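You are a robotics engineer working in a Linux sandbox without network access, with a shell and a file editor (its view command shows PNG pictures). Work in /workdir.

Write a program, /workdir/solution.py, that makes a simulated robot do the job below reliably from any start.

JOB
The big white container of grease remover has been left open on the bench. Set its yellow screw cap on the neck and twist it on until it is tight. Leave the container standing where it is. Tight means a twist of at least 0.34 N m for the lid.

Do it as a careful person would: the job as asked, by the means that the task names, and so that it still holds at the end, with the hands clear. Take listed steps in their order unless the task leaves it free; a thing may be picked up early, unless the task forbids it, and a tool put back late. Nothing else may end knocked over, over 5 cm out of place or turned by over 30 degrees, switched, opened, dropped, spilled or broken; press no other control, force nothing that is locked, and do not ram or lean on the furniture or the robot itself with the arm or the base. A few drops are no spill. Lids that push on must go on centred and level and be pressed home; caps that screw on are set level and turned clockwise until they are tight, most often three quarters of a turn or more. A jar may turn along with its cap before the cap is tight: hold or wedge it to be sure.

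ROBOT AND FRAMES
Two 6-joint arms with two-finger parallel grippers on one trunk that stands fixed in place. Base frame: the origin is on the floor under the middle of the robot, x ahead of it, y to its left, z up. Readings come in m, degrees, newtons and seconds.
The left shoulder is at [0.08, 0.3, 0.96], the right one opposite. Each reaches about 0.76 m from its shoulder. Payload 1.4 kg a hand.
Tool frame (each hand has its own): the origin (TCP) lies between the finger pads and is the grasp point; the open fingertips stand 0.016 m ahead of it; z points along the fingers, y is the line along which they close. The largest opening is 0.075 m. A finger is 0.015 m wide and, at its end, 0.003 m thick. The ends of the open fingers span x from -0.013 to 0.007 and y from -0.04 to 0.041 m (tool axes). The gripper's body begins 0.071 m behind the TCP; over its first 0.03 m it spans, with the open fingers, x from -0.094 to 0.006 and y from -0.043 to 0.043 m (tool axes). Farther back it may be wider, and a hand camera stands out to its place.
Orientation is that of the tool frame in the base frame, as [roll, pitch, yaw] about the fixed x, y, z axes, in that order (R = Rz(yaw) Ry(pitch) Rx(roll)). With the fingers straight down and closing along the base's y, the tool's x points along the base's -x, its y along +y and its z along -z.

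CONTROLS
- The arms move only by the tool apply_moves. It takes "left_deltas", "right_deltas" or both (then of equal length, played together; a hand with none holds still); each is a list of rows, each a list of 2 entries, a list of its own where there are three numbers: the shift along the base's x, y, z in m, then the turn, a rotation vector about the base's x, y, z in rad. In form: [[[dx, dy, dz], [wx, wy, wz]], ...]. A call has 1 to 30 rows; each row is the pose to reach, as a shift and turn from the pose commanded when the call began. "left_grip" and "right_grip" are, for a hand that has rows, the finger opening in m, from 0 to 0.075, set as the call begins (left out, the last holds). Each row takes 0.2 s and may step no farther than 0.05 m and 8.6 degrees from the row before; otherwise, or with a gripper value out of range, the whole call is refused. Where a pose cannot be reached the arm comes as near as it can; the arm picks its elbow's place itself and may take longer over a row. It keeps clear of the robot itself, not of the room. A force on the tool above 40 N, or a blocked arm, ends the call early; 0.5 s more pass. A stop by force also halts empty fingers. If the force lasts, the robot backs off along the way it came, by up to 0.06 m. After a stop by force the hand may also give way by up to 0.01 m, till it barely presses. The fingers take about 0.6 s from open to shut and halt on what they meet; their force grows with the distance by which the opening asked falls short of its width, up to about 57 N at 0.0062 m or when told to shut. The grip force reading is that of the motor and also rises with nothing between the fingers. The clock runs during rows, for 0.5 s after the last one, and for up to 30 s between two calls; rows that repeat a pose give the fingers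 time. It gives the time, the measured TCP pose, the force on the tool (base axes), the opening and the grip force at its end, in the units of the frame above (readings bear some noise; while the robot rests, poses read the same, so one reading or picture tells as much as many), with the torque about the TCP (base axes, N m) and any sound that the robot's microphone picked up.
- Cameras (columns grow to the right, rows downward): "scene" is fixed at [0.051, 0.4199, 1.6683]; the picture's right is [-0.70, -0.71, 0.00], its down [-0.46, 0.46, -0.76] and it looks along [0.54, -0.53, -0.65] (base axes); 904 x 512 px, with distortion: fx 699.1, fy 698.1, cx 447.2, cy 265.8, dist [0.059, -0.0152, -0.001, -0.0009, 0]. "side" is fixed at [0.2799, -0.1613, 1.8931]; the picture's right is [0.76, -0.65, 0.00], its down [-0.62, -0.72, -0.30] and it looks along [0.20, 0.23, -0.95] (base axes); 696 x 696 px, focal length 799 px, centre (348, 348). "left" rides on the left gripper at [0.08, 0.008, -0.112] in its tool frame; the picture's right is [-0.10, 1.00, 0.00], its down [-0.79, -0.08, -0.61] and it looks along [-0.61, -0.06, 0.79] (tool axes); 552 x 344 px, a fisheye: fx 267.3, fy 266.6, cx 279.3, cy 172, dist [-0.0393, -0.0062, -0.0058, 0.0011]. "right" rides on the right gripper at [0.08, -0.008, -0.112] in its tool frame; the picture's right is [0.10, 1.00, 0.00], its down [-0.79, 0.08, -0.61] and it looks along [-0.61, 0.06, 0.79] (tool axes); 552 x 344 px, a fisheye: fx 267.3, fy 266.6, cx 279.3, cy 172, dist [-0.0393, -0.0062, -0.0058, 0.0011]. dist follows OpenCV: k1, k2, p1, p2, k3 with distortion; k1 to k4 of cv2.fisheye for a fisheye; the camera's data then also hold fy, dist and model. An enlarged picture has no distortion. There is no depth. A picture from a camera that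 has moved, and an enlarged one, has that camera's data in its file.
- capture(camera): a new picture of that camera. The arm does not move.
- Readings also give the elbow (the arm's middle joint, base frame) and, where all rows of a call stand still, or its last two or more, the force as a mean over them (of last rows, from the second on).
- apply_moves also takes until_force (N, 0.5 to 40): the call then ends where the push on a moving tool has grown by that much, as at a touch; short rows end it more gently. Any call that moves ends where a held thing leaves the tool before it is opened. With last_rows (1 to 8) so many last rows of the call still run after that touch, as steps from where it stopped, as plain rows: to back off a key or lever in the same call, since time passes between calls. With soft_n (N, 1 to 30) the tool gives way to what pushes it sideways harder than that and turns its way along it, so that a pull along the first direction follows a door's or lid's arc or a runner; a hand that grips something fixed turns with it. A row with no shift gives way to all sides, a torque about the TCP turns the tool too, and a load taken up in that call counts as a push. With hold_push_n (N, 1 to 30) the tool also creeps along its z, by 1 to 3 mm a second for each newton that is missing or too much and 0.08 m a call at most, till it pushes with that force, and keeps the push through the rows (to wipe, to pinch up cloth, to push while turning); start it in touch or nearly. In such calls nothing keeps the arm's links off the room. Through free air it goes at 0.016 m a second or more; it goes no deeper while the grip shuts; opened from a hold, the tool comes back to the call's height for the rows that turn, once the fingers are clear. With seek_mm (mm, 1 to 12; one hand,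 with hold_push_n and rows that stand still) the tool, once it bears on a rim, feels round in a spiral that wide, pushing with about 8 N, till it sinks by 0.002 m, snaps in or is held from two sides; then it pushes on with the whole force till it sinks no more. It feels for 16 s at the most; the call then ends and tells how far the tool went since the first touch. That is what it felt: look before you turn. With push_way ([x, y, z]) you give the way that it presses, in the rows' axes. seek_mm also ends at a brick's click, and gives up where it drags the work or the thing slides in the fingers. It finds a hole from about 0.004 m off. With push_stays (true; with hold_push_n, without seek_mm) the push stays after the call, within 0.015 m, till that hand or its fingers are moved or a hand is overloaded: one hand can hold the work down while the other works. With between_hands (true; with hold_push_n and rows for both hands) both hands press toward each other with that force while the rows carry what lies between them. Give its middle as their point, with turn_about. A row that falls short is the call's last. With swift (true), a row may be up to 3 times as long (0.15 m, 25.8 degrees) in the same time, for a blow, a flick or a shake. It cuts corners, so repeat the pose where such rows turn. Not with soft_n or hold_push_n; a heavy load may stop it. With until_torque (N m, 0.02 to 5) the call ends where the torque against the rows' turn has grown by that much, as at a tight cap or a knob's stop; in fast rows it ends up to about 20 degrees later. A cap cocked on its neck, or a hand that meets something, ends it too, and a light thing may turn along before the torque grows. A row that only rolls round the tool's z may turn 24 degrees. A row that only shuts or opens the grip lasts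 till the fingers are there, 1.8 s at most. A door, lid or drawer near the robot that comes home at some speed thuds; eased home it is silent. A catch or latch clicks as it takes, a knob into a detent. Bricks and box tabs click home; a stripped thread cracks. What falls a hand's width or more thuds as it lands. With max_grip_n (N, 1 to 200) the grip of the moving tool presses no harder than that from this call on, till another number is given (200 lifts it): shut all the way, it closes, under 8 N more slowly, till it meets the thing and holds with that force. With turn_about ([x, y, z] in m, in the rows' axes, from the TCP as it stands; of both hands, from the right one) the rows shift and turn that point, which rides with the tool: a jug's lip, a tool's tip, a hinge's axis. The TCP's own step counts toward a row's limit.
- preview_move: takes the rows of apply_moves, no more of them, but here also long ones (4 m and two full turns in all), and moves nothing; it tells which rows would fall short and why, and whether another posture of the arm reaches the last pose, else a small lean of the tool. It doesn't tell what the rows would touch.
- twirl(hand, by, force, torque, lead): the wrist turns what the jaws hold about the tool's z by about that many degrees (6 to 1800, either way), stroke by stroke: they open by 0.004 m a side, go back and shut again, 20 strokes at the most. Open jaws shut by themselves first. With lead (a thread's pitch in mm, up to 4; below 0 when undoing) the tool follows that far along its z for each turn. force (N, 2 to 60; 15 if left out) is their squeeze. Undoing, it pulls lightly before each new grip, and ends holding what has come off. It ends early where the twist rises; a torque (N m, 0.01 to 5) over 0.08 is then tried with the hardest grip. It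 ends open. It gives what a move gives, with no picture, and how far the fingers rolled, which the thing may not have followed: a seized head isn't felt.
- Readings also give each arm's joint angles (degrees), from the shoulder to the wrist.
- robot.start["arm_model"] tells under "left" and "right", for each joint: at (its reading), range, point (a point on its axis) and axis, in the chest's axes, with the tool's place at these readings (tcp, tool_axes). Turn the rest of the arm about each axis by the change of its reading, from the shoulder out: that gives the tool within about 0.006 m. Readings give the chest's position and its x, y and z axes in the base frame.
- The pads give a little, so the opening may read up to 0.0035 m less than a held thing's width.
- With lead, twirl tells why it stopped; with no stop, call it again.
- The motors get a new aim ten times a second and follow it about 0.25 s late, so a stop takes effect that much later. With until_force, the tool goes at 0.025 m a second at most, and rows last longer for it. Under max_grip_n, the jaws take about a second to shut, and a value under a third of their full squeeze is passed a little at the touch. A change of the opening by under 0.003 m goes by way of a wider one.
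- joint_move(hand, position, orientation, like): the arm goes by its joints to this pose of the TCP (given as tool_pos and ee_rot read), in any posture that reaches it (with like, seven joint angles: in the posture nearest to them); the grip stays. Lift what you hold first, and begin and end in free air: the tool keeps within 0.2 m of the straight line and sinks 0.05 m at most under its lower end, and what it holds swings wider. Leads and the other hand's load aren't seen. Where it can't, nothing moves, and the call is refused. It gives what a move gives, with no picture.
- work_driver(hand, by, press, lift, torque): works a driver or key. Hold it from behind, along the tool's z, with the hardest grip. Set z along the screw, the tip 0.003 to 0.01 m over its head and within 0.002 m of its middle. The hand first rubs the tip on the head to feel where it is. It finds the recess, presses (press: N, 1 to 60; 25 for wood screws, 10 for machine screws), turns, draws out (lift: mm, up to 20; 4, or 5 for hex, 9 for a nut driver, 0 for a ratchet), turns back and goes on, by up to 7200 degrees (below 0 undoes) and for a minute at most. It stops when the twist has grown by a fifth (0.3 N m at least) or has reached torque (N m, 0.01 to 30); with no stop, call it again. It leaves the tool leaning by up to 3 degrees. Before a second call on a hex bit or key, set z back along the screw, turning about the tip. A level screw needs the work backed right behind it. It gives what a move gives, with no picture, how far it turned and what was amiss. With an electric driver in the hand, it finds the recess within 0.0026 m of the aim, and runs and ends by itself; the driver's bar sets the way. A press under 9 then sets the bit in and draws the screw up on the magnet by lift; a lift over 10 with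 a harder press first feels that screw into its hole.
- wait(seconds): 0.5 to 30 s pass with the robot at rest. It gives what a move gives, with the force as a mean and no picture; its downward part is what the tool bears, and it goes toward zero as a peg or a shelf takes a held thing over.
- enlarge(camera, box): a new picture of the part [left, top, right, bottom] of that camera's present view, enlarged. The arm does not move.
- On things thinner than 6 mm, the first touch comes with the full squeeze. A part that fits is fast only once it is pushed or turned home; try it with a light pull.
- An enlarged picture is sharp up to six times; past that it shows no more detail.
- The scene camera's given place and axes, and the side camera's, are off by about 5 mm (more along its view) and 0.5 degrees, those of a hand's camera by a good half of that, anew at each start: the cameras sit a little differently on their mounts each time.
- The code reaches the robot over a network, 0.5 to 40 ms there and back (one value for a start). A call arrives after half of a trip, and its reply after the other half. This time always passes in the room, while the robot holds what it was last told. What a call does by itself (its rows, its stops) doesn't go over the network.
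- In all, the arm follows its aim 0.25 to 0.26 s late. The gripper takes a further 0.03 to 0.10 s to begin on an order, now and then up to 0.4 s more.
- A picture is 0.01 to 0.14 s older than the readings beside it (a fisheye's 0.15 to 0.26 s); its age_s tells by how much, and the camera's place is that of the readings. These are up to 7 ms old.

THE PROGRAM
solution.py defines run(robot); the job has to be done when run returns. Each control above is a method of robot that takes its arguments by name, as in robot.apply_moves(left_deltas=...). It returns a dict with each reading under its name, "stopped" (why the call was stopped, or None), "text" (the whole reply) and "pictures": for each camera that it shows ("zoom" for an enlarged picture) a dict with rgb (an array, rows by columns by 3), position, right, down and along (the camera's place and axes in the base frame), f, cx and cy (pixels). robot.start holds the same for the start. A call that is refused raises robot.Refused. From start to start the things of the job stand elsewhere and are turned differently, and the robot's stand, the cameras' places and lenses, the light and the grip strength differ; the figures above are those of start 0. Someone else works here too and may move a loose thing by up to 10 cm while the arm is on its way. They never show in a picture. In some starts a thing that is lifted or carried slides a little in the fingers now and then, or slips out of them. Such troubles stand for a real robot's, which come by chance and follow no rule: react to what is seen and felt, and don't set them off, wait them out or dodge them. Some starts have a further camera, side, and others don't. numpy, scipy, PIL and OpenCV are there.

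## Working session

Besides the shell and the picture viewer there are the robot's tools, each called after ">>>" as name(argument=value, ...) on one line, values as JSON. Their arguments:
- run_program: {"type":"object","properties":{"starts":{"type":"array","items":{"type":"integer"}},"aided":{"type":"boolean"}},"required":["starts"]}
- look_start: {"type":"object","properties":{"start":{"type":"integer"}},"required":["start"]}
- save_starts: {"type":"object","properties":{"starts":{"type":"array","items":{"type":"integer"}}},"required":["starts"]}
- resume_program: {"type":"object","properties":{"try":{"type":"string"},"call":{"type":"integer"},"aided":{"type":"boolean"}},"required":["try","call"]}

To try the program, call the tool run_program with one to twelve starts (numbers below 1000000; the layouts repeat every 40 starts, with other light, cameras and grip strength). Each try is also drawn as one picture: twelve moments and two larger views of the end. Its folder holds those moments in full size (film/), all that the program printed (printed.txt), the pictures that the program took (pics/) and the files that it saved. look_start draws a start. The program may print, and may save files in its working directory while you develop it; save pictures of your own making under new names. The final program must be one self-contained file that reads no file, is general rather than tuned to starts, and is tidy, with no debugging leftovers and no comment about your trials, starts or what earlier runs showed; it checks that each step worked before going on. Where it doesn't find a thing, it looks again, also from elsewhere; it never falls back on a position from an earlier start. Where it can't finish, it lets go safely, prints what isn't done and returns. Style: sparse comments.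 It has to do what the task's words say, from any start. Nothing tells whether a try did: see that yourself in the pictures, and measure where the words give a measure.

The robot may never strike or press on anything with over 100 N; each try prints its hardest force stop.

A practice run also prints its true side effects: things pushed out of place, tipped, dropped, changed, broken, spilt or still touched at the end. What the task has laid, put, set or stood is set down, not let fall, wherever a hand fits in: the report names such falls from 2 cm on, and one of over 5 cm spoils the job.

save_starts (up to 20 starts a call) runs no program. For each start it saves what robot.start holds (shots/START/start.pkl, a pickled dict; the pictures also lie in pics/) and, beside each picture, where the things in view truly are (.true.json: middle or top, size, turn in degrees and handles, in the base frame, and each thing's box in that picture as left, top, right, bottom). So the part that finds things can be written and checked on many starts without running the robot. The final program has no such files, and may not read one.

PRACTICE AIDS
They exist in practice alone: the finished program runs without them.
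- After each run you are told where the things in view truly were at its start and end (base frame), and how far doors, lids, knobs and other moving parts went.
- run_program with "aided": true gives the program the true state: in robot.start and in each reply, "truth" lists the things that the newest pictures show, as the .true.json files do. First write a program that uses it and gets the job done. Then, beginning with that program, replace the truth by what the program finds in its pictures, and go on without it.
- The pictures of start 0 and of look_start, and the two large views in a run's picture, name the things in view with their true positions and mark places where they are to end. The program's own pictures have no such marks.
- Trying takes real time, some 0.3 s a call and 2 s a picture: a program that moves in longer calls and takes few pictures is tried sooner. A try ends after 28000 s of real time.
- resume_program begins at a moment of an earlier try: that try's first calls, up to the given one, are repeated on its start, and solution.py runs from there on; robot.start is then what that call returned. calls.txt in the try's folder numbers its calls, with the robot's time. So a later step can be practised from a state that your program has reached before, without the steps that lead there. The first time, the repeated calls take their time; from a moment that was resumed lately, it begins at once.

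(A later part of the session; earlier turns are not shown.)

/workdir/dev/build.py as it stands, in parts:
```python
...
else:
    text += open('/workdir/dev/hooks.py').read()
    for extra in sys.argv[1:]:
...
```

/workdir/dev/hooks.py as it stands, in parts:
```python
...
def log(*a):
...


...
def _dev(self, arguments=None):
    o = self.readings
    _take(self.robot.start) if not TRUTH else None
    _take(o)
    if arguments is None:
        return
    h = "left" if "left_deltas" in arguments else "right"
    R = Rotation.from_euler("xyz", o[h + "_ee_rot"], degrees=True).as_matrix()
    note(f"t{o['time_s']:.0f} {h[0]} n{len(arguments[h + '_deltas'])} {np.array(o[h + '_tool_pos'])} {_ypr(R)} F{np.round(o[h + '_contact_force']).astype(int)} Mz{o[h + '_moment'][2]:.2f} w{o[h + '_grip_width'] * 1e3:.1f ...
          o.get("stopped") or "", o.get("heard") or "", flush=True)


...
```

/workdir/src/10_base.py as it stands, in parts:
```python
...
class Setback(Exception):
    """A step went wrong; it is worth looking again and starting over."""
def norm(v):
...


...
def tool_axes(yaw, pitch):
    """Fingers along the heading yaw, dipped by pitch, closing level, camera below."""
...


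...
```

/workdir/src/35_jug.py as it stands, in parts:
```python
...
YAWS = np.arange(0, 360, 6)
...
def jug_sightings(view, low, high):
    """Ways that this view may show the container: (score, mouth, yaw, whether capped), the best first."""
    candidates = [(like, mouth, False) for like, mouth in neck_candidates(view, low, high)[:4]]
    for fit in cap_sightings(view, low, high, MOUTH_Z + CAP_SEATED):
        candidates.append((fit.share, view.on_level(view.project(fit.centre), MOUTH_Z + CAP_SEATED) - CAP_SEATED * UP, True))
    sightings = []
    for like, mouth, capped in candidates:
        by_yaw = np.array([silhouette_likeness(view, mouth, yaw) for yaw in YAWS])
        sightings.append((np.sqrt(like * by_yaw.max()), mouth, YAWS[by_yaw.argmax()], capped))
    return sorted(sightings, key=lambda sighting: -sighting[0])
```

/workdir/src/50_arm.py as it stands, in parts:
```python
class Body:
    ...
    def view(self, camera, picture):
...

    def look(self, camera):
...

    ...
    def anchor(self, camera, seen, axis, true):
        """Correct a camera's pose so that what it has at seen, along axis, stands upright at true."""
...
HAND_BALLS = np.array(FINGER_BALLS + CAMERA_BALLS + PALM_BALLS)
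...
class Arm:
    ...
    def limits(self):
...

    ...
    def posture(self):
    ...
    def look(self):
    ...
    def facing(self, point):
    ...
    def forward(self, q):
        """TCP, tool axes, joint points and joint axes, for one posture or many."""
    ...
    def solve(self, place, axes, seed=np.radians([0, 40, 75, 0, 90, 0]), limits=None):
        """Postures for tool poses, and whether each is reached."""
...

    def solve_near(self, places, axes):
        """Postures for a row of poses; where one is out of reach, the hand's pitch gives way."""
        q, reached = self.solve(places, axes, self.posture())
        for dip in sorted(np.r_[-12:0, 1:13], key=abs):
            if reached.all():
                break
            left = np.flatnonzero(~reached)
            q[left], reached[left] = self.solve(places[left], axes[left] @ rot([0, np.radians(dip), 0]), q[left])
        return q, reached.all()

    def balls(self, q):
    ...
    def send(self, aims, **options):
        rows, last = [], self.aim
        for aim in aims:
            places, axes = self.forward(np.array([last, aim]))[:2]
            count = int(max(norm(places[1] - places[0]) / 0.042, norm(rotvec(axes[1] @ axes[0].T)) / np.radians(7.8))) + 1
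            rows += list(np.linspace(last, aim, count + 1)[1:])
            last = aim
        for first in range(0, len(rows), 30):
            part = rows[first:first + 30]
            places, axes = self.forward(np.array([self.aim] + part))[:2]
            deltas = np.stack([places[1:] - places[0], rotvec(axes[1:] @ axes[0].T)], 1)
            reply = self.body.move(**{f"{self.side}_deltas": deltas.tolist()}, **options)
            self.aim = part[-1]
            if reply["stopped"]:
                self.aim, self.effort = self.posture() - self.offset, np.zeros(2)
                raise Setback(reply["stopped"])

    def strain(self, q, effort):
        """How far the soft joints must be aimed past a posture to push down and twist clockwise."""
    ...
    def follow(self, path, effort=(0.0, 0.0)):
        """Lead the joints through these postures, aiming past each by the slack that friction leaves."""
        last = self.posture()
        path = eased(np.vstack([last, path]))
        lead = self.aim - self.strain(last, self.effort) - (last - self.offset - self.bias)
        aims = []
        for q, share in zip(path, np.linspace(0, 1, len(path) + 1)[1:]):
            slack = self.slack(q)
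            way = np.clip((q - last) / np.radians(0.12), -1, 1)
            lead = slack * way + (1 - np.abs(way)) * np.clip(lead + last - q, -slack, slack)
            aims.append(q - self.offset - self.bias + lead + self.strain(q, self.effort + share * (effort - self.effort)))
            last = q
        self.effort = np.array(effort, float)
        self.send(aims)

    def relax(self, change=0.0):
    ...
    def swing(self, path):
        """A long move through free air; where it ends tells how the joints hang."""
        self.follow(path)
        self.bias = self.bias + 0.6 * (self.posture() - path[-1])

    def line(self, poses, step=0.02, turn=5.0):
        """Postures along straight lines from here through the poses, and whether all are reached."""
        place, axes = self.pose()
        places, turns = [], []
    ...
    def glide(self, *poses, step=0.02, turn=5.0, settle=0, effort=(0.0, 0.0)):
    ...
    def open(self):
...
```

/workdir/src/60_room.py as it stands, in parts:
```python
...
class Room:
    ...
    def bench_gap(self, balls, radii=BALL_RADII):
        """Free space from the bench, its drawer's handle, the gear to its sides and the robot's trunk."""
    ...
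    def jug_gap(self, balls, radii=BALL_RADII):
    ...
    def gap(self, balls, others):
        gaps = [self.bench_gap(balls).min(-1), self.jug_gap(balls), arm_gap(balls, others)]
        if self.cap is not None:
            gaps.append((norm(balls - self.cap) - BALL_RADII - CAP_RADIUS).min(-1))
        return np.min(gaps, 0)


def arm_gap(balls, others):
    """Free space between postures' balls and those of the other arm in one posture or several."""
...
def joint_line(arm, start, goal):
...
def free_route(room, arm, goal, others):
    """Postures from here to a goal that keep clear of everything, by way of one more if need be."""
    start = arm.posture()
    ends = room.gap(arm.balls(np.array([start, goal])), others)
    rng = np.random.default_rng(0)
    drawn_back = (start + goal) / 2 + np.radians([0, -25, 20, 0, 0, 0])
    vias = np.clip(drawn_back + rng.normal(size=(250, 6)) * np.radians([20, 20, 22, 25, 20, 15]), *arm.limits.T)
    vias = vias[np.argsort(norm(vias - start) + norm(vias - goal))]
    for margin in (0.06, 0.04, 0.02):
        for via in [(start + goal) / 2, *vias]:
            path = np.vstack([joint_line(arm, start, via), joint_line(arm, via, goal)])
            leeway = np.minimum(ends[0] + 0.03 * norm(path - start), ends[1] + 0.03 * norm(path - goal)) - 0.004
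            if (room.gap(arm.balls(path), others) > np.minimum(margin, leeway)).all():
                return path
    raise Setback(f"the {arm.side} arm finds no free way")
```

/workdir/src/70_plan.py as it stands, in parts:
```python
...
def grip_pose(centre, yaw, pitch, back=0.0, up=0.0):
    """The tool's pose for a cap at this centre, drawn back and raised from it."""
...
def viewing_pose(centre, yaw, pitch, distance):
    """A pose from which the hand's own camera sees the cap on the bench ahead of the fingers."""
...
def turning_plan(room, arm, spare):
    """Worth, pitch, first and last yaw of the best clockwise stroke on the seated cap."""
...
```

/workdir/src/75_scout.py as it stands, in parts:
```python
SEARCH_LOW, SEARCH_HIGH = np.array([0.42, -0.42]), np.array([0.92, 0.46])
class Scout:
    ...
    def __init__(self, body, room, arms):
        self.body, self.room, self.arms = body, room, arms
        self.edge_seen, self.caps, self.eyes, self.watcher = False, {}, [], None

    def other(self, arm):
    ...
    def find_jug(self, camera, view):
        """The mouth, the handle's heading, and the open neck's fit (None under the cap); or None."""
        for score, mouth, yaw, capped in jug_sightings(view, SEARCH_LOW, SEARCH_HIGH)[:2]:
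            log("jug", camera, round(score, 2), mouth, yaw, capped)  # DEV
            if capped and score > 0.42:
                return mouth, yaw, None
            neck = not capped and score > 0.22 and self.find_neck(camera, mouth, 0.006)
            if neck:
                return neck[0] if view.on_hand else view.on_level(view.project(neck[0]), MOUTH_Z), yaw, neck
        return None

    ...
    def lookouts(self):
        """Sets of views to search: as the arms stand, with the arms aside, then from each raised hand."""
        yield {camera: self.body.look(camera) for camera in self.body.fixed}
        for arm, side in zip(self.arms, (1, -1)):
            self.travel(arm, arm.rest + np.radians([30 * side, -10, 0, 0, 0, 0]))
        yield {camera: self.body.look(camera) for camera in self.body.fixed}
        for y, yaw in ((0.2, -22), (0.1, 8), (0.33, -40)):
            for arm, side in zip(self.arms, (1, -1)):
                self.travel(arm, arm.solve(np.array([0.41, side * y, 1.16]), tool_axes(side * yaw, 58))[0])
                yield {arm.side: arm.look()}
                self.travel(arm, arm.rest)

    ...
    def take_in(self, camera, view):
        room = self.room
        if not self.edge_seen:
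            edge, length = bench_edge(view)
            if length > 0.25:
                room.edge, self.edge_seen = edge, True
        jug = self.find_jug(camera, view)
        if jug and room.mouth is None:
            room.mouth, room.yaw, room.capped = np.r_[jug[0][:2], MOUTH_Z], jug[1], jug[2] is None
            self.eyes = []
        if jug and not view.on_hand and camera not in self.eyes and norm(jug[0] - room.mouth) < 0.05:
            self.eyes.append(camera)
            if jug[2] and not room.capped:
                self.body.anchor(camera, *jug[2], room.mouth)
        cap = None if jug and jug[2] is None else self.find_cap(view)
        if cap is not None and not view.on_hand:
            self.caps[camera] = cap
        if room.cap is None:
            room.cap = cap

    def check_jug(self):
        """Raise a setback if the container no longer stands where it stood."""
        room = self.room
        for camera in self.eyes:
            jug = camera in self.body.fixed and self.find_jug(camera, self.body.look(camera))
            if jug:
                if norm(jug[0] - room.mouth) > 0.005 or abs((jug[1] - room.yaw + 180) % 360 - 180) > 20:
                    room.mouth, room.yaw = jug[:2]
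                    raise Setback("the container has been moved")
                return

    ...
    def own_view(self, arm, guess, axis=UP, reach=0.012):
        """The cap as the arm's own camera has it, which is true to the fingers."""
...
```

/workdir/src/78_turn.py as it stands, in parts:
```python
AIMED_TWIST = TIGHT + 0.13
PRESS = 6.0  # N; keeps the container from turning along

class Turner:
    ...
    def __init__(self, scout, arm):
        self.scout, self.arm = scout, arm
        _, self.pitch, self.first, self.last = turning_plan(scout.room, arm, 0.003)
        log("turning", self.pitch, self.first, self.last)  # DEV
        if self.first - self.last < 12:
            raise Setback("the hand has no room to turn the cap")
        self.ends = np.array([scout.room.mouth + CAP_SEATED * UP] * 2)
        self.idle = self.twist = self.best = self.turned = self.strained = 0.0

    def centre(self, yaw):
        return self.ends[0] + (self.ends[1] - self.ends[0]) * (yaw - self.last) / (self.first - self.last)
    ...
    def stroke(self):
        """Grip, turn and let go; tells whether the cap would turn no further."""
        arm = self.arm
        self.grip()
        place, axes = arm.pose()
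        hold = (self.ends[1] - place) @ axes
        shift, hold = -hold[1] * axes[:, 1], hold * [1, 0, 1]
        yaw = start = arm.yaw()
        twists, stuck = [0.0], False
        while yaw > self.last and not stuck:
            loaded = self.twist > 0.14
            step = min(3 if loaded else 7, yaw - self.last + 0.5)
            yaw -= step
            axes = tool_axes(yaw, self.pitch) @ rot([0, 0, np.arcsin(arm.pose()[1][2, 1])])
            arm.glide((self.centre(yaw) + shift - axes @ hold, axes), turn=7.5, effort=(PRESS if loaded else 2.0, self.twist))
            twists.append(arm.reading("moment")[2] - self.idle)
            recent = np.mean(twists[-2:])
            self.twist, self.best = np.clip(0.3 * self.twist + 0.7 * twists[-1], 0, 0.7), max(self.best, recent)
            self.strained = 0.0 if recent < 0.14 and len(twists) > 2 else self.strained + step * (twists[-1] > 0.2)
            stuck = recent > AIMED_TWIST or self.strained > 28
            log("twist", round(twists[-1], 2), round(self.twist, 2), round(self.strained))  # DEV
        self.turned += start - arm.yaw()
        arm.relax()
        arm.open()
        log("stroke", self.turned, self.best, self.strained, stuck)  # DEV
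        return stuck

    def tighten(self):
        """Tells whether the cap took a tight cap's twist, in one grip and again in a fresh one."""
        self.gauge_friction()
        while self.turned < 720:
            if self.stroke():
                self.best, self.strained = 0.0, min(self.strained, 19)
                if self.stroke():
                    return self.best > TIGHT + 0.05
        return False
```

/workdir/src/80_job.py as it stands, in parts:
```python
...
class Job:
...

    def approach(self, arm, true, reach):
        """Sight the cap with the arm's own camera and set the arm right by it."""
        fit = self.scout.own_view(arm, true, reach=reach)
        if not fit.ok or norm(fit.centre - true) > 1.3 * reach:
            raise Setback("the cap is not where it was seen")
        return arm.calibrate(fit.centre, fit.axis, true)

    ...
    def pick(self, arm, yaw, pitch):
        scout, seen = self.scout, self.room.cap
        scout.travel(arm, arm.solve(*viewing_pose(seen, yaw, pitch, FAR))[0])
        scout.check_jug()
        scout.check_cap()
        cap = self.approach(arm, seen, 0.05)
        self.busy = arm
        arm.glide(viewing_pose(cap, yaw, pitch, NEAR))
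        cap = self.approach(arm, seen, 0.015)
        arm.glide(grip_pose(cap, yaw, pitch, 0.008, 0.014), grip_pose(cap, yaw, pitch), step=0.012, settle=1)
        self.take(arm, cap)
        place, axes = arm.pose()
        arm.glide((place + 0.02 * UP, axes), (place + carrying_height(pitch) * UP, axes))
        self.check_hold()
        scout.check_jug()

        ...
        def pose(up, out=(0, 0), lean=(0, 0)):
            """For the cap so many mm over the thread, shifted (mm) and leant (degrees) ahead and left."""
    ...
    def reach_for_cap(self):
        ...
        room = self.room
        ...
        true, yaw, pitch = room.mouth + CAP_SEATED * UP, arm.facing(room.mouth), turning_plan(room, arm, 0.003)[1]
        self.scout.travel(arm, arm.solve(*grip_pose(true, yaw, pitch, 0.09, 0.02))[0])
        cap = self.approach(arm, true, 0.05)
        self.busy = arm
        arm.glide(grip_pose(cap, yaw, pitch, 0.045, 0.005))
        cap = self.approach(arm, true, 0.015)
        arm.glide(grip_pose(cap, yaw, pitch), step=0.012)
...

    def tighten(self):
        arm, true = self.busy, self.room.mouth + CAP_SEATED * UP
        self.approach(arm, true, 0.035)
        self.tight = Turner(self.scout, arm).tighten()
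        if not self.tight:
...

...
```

```bash
cd /workdir; python - <<'E'
def sub(p, *pairs):
    s=open(p).read()
    for a,b in pairs:
        assert s.count(a)==1,(p,a,s.count(a))
        s=s.replace(a,b)
    open(p,'w').write(s)

sub('src/50_arm.py',
('''            self.aim = part[-1]
            if reply["stopped"]:
                self.aim, self.effort = self.posture() - self.offset, np.zeros(2)
                raise Setback(reply["stopped"])
''','''            self.aim = part[-1]
            fault = reply["stopped"] or next((key for key in reply if "out of reach" in key), None)
            if fault:
                self.aim, self.effort = self.posture() - self.offset, np.zeros(2)
                raise Setback(fault)
'''),
('''        self.send(aims)
''','''        self.send(np.clip(aims, *(self.safe_range + np.radians([-2, 2])).T))
'''),
('''        self.follow(path)
        self.bias = self.bias + 0.6 * (self.posture() - path[-1])
''','''        self.follow(path)
        miss = self.posture() - path[-1]
        if np.abs(miss).max() > np.radians(6):
            raise Setback(f"the {self.side} arm did not arrive")
        self.bias = self.bias + 0.6 * miss
'''),
('''    def solve_near(self, places, axes):
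''','''    def reach(self, place, axes):
        q, reached = self.solve(place, axes)
        if not reached:
            raise Setback(f"a pose is out of the {self.side} arm's reach")
        return q

    def solve_near(self, places, axes):
'''))

sub('src/60_room.py',
('''        gaps = [self.bench_gap(balls).min(-1), self.jug_gap(balls), arm_gap(balls, others)]
''','''        from_robot = balls[..., :len(HAND_BALLS), 0].min(-1) - 0.2
        gaps = [self.bench_gap(balls).min(-1), self.jug_gap(balls), arm_gap(balls, others), from_robot]
'''),
('''    vias = np.clip(drawn_back + rng.normal(size=(250, 6)) * np.radians([20, 20, 22, 25, 20, 15]), *arm.limits.T)
    vias = vias[np.argsort(norm(vias - start) + norm(vias - goal))]
    for margin in (0.06, 0.04, 0.02):
        for via in [(start + goal) / 2, *vias]:
            path = np.vstack([joint_line(arm, start, via), joint_line(arm, via, goal)])
            leeway = np.minimum(ends[0] + 0.03 * norm(path - start), ends[1] + 0.03 * norm(path - goal)) - 0.004
            if (room.gap(arm.balls(path), others) > np.minimum(margin, leeway)).all():
                return path
    raise Setback(f"the {arm.side} arm finds no free way")
''','''    scatter = rng.normal(size=(300, 6)) * np.radians([20, 20, 22, 25, 20, 15])
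    vias = np.vstack([(start + goal) / 2, (start + goal) / 2 + 0.5 * scatter[:80], drawn_back + scatter[80:]])
    vias = np.clip(vias, *arm.limits.T)
    lengths = norm(vias - start) + norm(vias - goal)
    best, least = None, np.inf
    for length, via in zip(np.sort(lengths), vias[np.argsort(lengths)]):
        if length > least:
            break
        path = np.vstack([joint_line(arm, start, via), joint_line(arm, via, goal)])
        leeway = np.minimum(ends[0] + 0.03 * norm(path - start), ends[1] + 0.03 * norm(path - goal)) - 0.004
        gap = room.gap(arm.balls(path), others)
        cost = length + 30 * np.maximum(np.minimum(0.06, leeway) - gap, 0).max()
        if cost < least and (gap > np.minimum(0.02, leeway)).all():
            best, least = path, cost
    if best is None:
        raise Setback(f"the {arm.side} arm finds no free way")
    return best
'''))

sub('src/35_jug.py',
('''(score, mouth, yaw, whether capped)''','''(score, mouth, likeness by yaw, whether capped)'''),
('''mouth, YAWS[by_yaw.argmax()], capped))''','''mouth, by_yaw, capped))'''))

sub('src/75_scout.py',
('''        self.edge_seen, self.caps, self.eyes, self.watcher = False, {}, [], None
''','''        self.edge_seen, self.caps, self.by_yaw, self.eyes, self.watcher = False, {}, 0, [], None
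'''),
('''"""The mouth, the handle's heading, and the open neck's fit (None under the cap); or None."""
        for score, mouth, yaw, capped in jug_sightings(view, SEARCH_LOW, SEARCH_HIGH)[:2]:
            log("jug", camera, round(score, 2), mouth, yaw, capped)  # DEV
            if capped and score > 0.42:
                return mouth, yaw, None
''','''"""The mouth, the likeness by the handle's heading, and the open neck's fit (None under the cap); or None."""
        for score, mouth, by_yaw, capped in jug_sightings(view, SEARCH_LOW, SEARCH_HIGH)[:2]:
            log("jug", camera, round(score, 2), mouth, YAWS[by_yaw.argmax()], capped)  # DEV
            if capped and score > 0.42:
                return mouth, by_yaw, None
'''),
('''MOUTH_Z), yaw, neck
''','''MOUTH_Z), by_yaw, neck
'''),
('''arm.solve(np.array([0.41, side * y, 1.16]), tool_axes(side * yaw, 58))[0])''','''arm.reach(np.array([0.41, side * y, 1.16]), tool_axes(side * yaw, 58)))'''),
('''            room.mouth, room.yaw, room.capped = np.r_[jug[0][:2], MOUTH_Z], jug[1], jug[2] is None
            self.eyes = []
        if jug and not view.on_hand and camera not in self.eyes and norm(jug[0] - room.mouth) < 0.05:
            self.eyes.append(camera)
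            if jug[2] and not room.capped:
                self.body.anchor(camera, *jug[2], room.mouth)
''','''            room.mouth, room.capped = np.r_[jug[0][:2], MOUTH_Z], jug[2] is None
            self.by_yaw, self.eyes = 0, []
        if jug and camera not in self.eyes and norm(jug[0] - room.mouth) < 0.05:
            self.by_yaw = self.by_yaw + jug[1]
            room.yaw = YAWS[self.by_yaw.argmax()]
            if not view.on_hand:
                self.eyes.append(camera)
                if jug[2] and not room.capped:
                    self.body.anchor(camera, *jug[2], room.mouth)
'''),
('''            jug = camera in self.body.fixed and self.find_jug(camera, self.body.look(camera))
            if jug:
                if norm(jug[0] - room.mouth) > 0.005 or abs((jug[1] - room.yaw + 180) % 360 - 180) > 20:
                    room.mouth, room.yaw = jug[:2]
''','''            jug = self.find_jug(camera, self.body.look(camera))
            if jug:
                yaw = YAWS[jug[1].argmax()]
                if norm(jug[0] - room.mouth) > 0.005 or abs((yaw - room.yaw + 90) % 180 - 90) > 20:
                    room.mouth, room.yaw = jug[0], yaw
'''))

sub('src/78_turn.py',
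('PRESS = 6.0 ','PRESS = 4.8 '),
('''        self.idle = self.twist = self.best = self.turned = self.strained = 0.0
''','''        self.idle = self.twist = self.best = self.turned = self.strained = 0.0
        self.press = PRESS
'''),
('''            arm.glide((self.centre(yaw) + shift - axes @ hold, axes), turn=7.5, effort=(PRESS if loaded else 2.0, self.twist))
''','''            try:
                arm.glide((self.centre(yaw) + shift - axes @ hold, axes), turn=7.5, effort=(self.press if loaded else 2.0, self.twist))
            except Setback:  # an arm that trails its aim too far is stopped as blocked
                self.press *= 0.75
                break
'''),
('''        while self.turned < 720:
            if self.stroke():
                self.best, self.strained = 0.0, min(self.strained, 19)
                if self.stroke():
                    return self.best > TIGHT + 0.05
        return False
''','''        stuck = False
        for _ in range(30):
            was_stuck, stuck = stuck, self.stroke()
            if stuck and was_stuck:
                return self.best > TIGHT + 0.05
            if stuck:
                self.best, self.strained = 0.0, min(self.strained, 19)
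            if self.turned > 720 or self.press < 0.4 * PRESS:
                break
        return False
'''))

sub('src/80_job.py',
('''    def approach(self, arm, true, reach):
        """Sight the cap with the arm's own camera and set the arm right by it."""
        fit = self.scout.own_view(arm, true, reach=reach)
        if not fit.ok or norm(fit.centre - true) > 1.3 * reach:
''','''    def approach(self, arm, true, guess, reach):
        """Sight the cap with the arm's own camera and set the arm right by it."""
        fit = self.scout.own_view(arm, guess, reach=reach)
        if not fit.ok or norm(fit.centre - guess) > 1.3 * reach:
'''),
('arm.solve(*viewing_pose(seen, yaw, pitch, FAR))[0])\n        scout.check_jug()','arm.reach(*viewing_pose(seen, yaw, pitch, FAR)))\n        scout.check_jug()'),
('self.approach(arm, seen, 0.05)','self.approach(arm, seen, seen, 0.05)'),
('self.approach(arm, seen, 0.015)','self.approach(arm, seen, cap, 0.015)'),
('arm.solve(*grip_pose(true, yaw, pitch, 0.09, 0.02))[0])','arm.reach(*grip_pose(true, yaw, pitch, 0.09, 0.02)))'),
('self.approach(arm, true, 0.05)','self.approach(arm, true, true, 0.05)'),
('self.approach(arm, true, 0.015)','self.approach(arm, true, cap, 0.015)'),
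('''        self.approach(arm, true, 0.035)
''','''        self.approach(arm, true, arm.pose()[0], 0.02)
'''))
sub('dev/hooks.py', ('''o.get("stopped") or "", o.get("heard") or "", flush=True)''','''o.get("stopped") or "", o.get("heard") or "", *[o[k] for k in o if "out of reach" in k], flush=True)'''))
E
python dev/build.py; cat dev/t9.py | head -70
```

```text
1679 lines
from V import *
log=lambda *a:None
class R: pass
Body.dev=lambda *a:None
for i in map(int,sys.argv[1:]) if len(sys.argv)>1 else range(40):
    s,T=load(i); r=R(); r.start=s; b=Body(r); A={k:Arm(b,k) for k in ('left','right')}; t=time.time()
    room=Room(); d=T.get('tool drawer'); room.edge=d['handles'][0][0]+.023 if d else .58; j=T['grease remover container']
    room.mouth=np.r_[j['centre'][:2],MOUTH_Z]; room.yaw=j['yaw']; room.cap=np.array(T['lid']['centre'])
    o=f'{i:2d}'; P={k:capping_plan(room,a) for k,a in A.items()}; o+=' '+' '.join(f'{k[0]}:{w:.0f}/{p}' for k,(w,p) in P.items())
    a,ph,y=side_grip_plan(room,list(A.values())); other=A['left' if a.side=='right' else 'right']
    w,tp,f,l=turning_plan(room,a,.003); o+=f' {a.side[0]} turn p{tp} {f-l:.0f} direct {y is not None}'
    try:
        if y is None:
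            aa,tilt,y0,spot,y1=staging_plan(room,A.values(),a,ph); o+=f' {aa.side[0]} p{tilt} {y0-aa.facing(room.cap):.0f} {room.cap[1]:.2f}->{spot[1]:.2f}'
            oo=A['left' if aa.side=='right' else 'right']
            o+=f' r{len(level_route(room,aa,grip_pose(room.cap,y0,tilt,up=.03),grip_pose(spot,y1,tilt,up=.03),oo.balls(oo.rest)))}'
            room.cap=spot; a,ph,y=side_grip_plan(room,list(A.values())); other=A['left' if a.side=='right' else 'right']; o+=' '+a.side[0]
        path=level_route(room,a,grip_pose(room.cap,y,ph,up=.11),standoff_pose(room.mouth,a.facing(room.mouth),ph),other.balls(other.rest)); o+=f' route {len(path)}'
        stroke = a.solve(*grip_pose(room.mouth, a.facing(room.mouth) + np.array([-30, 0, 30]), ph))[0]
        busy=a.balls(np.vstack([path[::3],stroke,a.solve(*viewing_pose(room.cap,y,ph,FAR))[0]]))
        W=watching_postures(room,other,a.facing(room.mouth),busy,[s['pictures'][c]['position'] for c in ('side','scene')]); 
        p,Rr=other.forward(W[0])[:2]; L=p+Rr@other.lens; v=room.mouth+.02*UP-L
        o+=f' watch {len(W)} D{norm(v):.2f} el{np.degrees(np.arcsin(-unit(v)[2])):.0f} az{bearing(v)-a.facing(room.mouth):.0f} gap{room.gap(other.balls(W[0]),busy):.3f}'
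        o+=f' {len(free_route(room,other,W[0],a.balls(a.rest)))}'
    except (Setback,IndexError,TypeError) as e: o+=' '+str(e)
    print(o,round(time.time()-t,1),flush=True)
```

```bash
cd /workdir; python - <<'E'
s=open('dev/t9.py').read()
s=s.replace("""        o+=f' {len(free_route(room,other,W[0],a.balls(a.rest)))}'
""","""        o+=f' {len(free_route(room,other,W[0],a.balls(a.rest)))}'
        rr=free_route(room,a,a.reach(*viewing_pose(room.cap,y,ph,FAR)),other.balls(W[0])); o+=f' view {len(rr)} gap{room.gap(a.balls(rr),other.balls(W[0])).min():.3f} minx{a.forward(rr)[0][:,0].min():.2f} minz{a.forward(rr)[0][:,2].min():.2f}'
        for up in (0,):
            tp=turning_plan(room,a,.003)[1]; q=a.solve(*grip_pose(room.mouth+CAP_SEATED*UP,a.facing(room.mouth),tp,.09,.02)); o+=f' rfc {q[1]}'
""")
open('dev/t9.py','w').write(s)
E
cat dev/V.py; cd dev; (python t9.py $(seq 0 19) > /tmp/a.txt 2>&1 &  python t9.py $(seq 20 39) > /tmp/b.txt 2>&1; wait); cat /tmp/a.txt /tmp/b.txt
```

```text
import glob, pickle, json, time, sys
for _f in sorted(glob.glob('/workdir/src/*.py')): exec(compile(open(_f).read(),_f,'exec'))
from common import load, loadpic
np.set_printoptions(precision=4,suppress=True,linewidth=200)
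def crop(view,P,r,draws,S=400):
    u,v=view.project(P); h=r/view.pixel_size(P); k=S/(2*h)
    im=cv2.warpAffine(view.rgb,np.array([[k,0,-k*(u-h)],[0,k,-k*(v-h)]]),(S,S),flags=cv2.INTER_CUBIC)
    for pts,col in draws:
        for p in (pts-[u-h,v-h])*k: cv2.circle(im,(int(round(p[0])),int(round(p[1]))),1,col,-1)
    return im
def cap_pts(view,c,a):
    h=view.project(c+CAP_PROFILE[:,None,:1]*circle(a,64)+CAP_PROFILE[:,None,1:]*a).reshape(-1,2)
    return cv2.convexHull(h.astype(np.float32))[:,0]
def save(ims,cols,f='/workdir/dev/v.png'):
    ims=list(ims)+[np.zeros_like(ims[0])]*(-len(ims)%cols)
    cv2.imwrite(f,np.vstack([np.hstack(ims[k:k+cols]) for k in range(0,len(ims),cols)])[:,:,::-1])
 0 l:88/8 r:81/2 l turn p8 60 direct False r p47 40 -0.05->-0.06 r4 l route 18 watch 568 D0.38 el31 az105 gap0.081 21 view 20 gap0.022 minx0.40 minz0.86 rfc True 3.4
 1 l:88/8 r:-22/2 l turn p8 60 direct False l p43 48 0.13->0.12 r4 l route 13 watch 605 D0.39 el30 az90 gap0.071 25 view 21 gap0.063 minx0.41 minz0.89 rfc True 3.7
 2 l:84/5 r:-22/2 l turn p8 60 direct True route 18 watch 758 D0.38 el39 az99 gap0.077 24 view 18 gap0.036 minx0.41 minz0.85 rfc True 1.4
 3 l:88/8 r:-22/2 l turn p8 60 direct False l p55 0 0.05->0.06 r4 l route 15 watch 622 D0.49 el34 az72 gap0.061 24 view 22 gap0.051 minx0.40 minz0.88 rfc True 4.0
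 4 l:68/2 r:-22/2 l turn p3 60 direct False r p47 0 -0.09->-0.06 r4 l route 15 watch 786 D0.37 el33 az97 gap0.091 23 view 16 gap0.014 minx0.41 minz0.86 rfc True 4.6
 5 l:31/2 r:-22/2 l turn p1 50 direct False r p40 -16 0.03->0.06 r4 l route 13 watch 792 D0.37 el33 az96 gap0.094 23 view 19 gap0.038 minx0.41 minz0.87 rfc True 4.3
 6 l:88/8 r:31/2 l turn p8 60 direct False r p47 0 -0.09->-0.09 r6 l route 18 watch 702 D0.39 el33 az99 gap0.085 21 view 20 gap0.017 minx0.40 minz0.86 rfc True 3.8
 7 l:85/8 r:87/8 r turn p8 60 direct False r p43 0 -0.18->-0.18 r2 r route 16 watch 779 D0.30 el22 az-82 gap0.075 20 view 18 gap0.042 minx0.40 minz0.88 rfc True 3.6
 8 l:87/8 r:74/2 l turn p8 60 direct False r p40 0 -0.09->-0.09 r8 l route 19 watch 630 D0.40 el33 az120 gap0.092 22 view 20 gap0.017 minx0.37 minz0.83 rfc True 3.4
 9 l:85/5 r:88/8 r turn p8 60 direct False r p55 0 -0.24->-0.24 r4 r route 15 watch 776 D0.31 el30 az-101 gap0.056 22 view 22 gap0.063 minx0.40 minz0.85 rfc True 3.6
10 l:88/8 r:-22/2 l turn p8 60 direct False l p43 0 -0.02->-0.03 r4 l route 17 watch 715 D0.36 el34 az101 gap0.077 23 view 20 gap0.044 minx0.41 minz0.88 rfc True 3.7
11 l:88/8 r:-22/2 l turn p8 60 direct False r p37 0 0.06->0.06 r4 l route 20 watch 568 D0.43 el32 az98 gap0.074 27 view 20 gap0.029 minx0.32 minz0.86 rfc True 3.9
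12 l:70/2 r:88/8 r turn p8 60 direct False r p47 0 -0.28->-0.27 r4 r route 17 watch 815 D0.35 el37 az-99 gap0.077 22 view 22 gap0.074 minx0.41 minz0.85 rfc True 3.9
13 l:87/8 r:88/8 r turn p8 60 direct False r p55 0 -0.20->-0.21 r4 r route 14 watch 687 D0.29 el30 az-104 gap0.077 19 view 22 gap0.061 minx0.40 minz0.85 rfc True 3.7
14 l:88/8 r:83/5 l turn p8 60 direct True route 19 watch 534 D0.44 el28 az103 gap0.073 20 view 18 gap0.010 minx0.41 minz0.88 rfc True 1.1
15 l:82/2 r:72/2 l turn p8 60 direct False r p47 16 -0.15->-0.15 r4 l route 15 watch 809 D0.35 el32 az88 gap0.065 22 view 19 gap0.010 minx0.41 minz0.87 rfc True 3.8
16 l:88/8 r:13/2 l turn p8 60 direct False r p47 0 -0.09->-0.03 r6 l route 18 watch 703 D0.42 el33 az101 gap0.084 23 view 21 gap0.044 minx0.40 minz0.82 rfc True 3.7
17 l:85/8 r:88/8 r turn p8 60 direct False r p47 40 -0.19->-0.18 r4 r route 14 watch 781 D0.30 el22 az-83 gap0.075 20 view 22 gap0.066 minx0.40 minz0.86 rfc True 3.4
18 l:52/2 r:-22/2 l turn p1 50 direct False r p47 0 -0.09->-0.06 r4 l route 15 watch 782 D0.46 el37 az76 gap0.079 23 view 16 gap0.014 minx0.41 minz0.86 rfc True 4.3
19 l:78/2 r:61/2 l turn p8 60 direct False r p47 0 -0.21->-0.15 r4 l route 18 watch 768 D0.40 el32 az113 gap0.109 22 view 18 gap0.031 minx0.41 minz0.85 rfc True 3.8
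20 l:74/2 r:-22/2 l turn p8 60 direct False r p37 0 -0.14->-0.06 r8 l route 15 watch 810 D0.33 el30 az98 gap0.076 22 view 16 gap0.014 minx0.41 minz0.86 rfc True 5.2
21 l:82/2 r:87/8 r turn p8 60 direct False r p55 0 -0.30->-0.24 r4 r route 17 watch 810 D0.31 el29 az-98 gap0.060 22 view 22 gap0.062 minx0.40 minz0.85 rfc True 3.5
22 l:75/2 r:-22/2 l turn p8 60 direct False r p47 0 -0.08->-0.06 r4 l route 15 watch 768 D0.45 el29 az97 gap0.101 22 view 17 gap0.014 minx0.41 minz0.86 rfc True 4.3
23 l:70/2 r:-22/2 l turn p5 60 direct False r p33 0 -0.09->-0.06 r8 l route 17 watch 713 D0.42 el33 az100 gap0.104 26 view 16 gap0.014 minx0.41 minz0.86 rfc True 4.1
24 l:88/8 r:80/2 l turn p8 60 direct False r p43 48 0.01->-0.06 r4 l route 19 watch 594 D0.39 el30 az105 gap0.078 21 view 20 gap0.022 minx0.40 minz0.89 rfc True 4.1
25 l:88/8 r:31/2 l turn p8 60 direct False r p47 0 0.03->-0.00 r4 l route 19 watch 602 D0.39 el33 az101 gap0.070 22 view 20 gap0.026 minx0.32 minz0.85 rfc True 3.7
26 l:88/8 r:-22/2 l turn p8 60 direct False l p47 0 0.01->0.06 r4 l route 15 watch 642 D0.38 el32 az94 gap0.074 24 view 21 gap0.058 minx0.41 minz0.88 rfc True 3.8
27 l:88/8 r:-22/2 l turn p8 60 direct False l p55 0 0.00->-0.00 r4 l route 19 watch 612 D0.36 el34 az104 gap0.062 25 view 20 gap0.028 minx0.32 minz0.85 rfc True 3.4
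28 l:52/2 r:-22/2 l turn p1 50 direct False r p40 0 -0.07->-0.06 r4 l route 17 watch 728 D0.50 el35 az86 gap0.095 23 view 17 gap0.028 minx0.42 minz0.86 rfc True 4.4
29 l:88/8 r:61/2 l turn p8 60 direct False r p37 0 -0.14->-0.15 r6 l route 19 watch 671 D0.41 el34 az103 gap0.087 23 view 18 gap0.031 minx0.40 minz0.83 rfc True 3.8
30 l:88/8 r:-22/2 l turn p8 60 direct False l p47 0 0.01->-0.00 r4 l route 20 watch 633 D0.39 el35 az97 gap0.062 25 view 21 gap0.048 minx0.37 minz0.85 rfc True 3.4
31 l:88/8 r:-22/2 l turn p8 60 direct True route 17 watch 763 D0.32 el30 az103 gap0.069 22 view 20 gap0.017 minx0.41 minz0.87 rfc True 1.2
32 l:82/2 r:-22/2 l turn p8 60 direct False r p55 0 -0.08->-0.06 r4 l route 14 watch 795 D0.33 el29 az98 gap0.078 22 view 16 gap0.014 minx0.41 minz0.86 rfc True 3.8
33 l:88/8 r:80/2 l turn p8 60 direct False r p43 0 -0.14->-0.12 r6 l route 19 watch 619 D0.43 el35 az105 gap0.074 22 view 18 gap0.022 minx0.41 minz0.85 rfc True 3.4
34 l:88/8 r:54/2 l turn p8 60 direct False r p43 0 -0.09->-0.12 r4 l route 21 watch 690 D0.42 el34 az103 gap0.071 23 view 18 gap0.033 minx0.41 minz0.85 rfc True 3.6
35 l:76/2 r:-22/2 l turn p8 60 direct False r p55 0 -0.18->-0.15 r4 l route 17 watch 750 D0.32 el30 az101 gap0.057 22 view 19 gap0.009 minx0.42 minz0.87 rfc True 4.1
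36 l:87/8 r:-22/2 l turn p8 60 direct False l p47 0 0.08->0.09 r4 l route 15 watch 553 D0.41 el29 az84 gap0.070 25 view 21 gap0.059 minx0.41 minz0.86 rfc True 4.1
37 l:88/8 r:-22/2 l turn p8 60 direct False r p40 0 0.03->0.06 r4 l route 18 watch 645 D0.36 el33 az100 gap0.056 24 view 22 gap0.057 minx0.41 minz0.84 rfc True 3.5
38 l:72/2 r:-22/2 l turn p5 60 direct False r p55 0 -0.09->-0.06 r4 l route 16 watch 733 D0.38 el32 az94 gap0.088 23 view 16 gap0.014 minx0.41 minz0.86 rfc True 4.0
39 l:88/8 r:82/2 l turn p8 60 direct False r p55 0 -0.14->-0.09 r6 l route 20 watch 545 D0.44 el32 az98 gap0.072 22 view 20 gap0.017 minx0.40 minz0.86 rfc True 2.1
```

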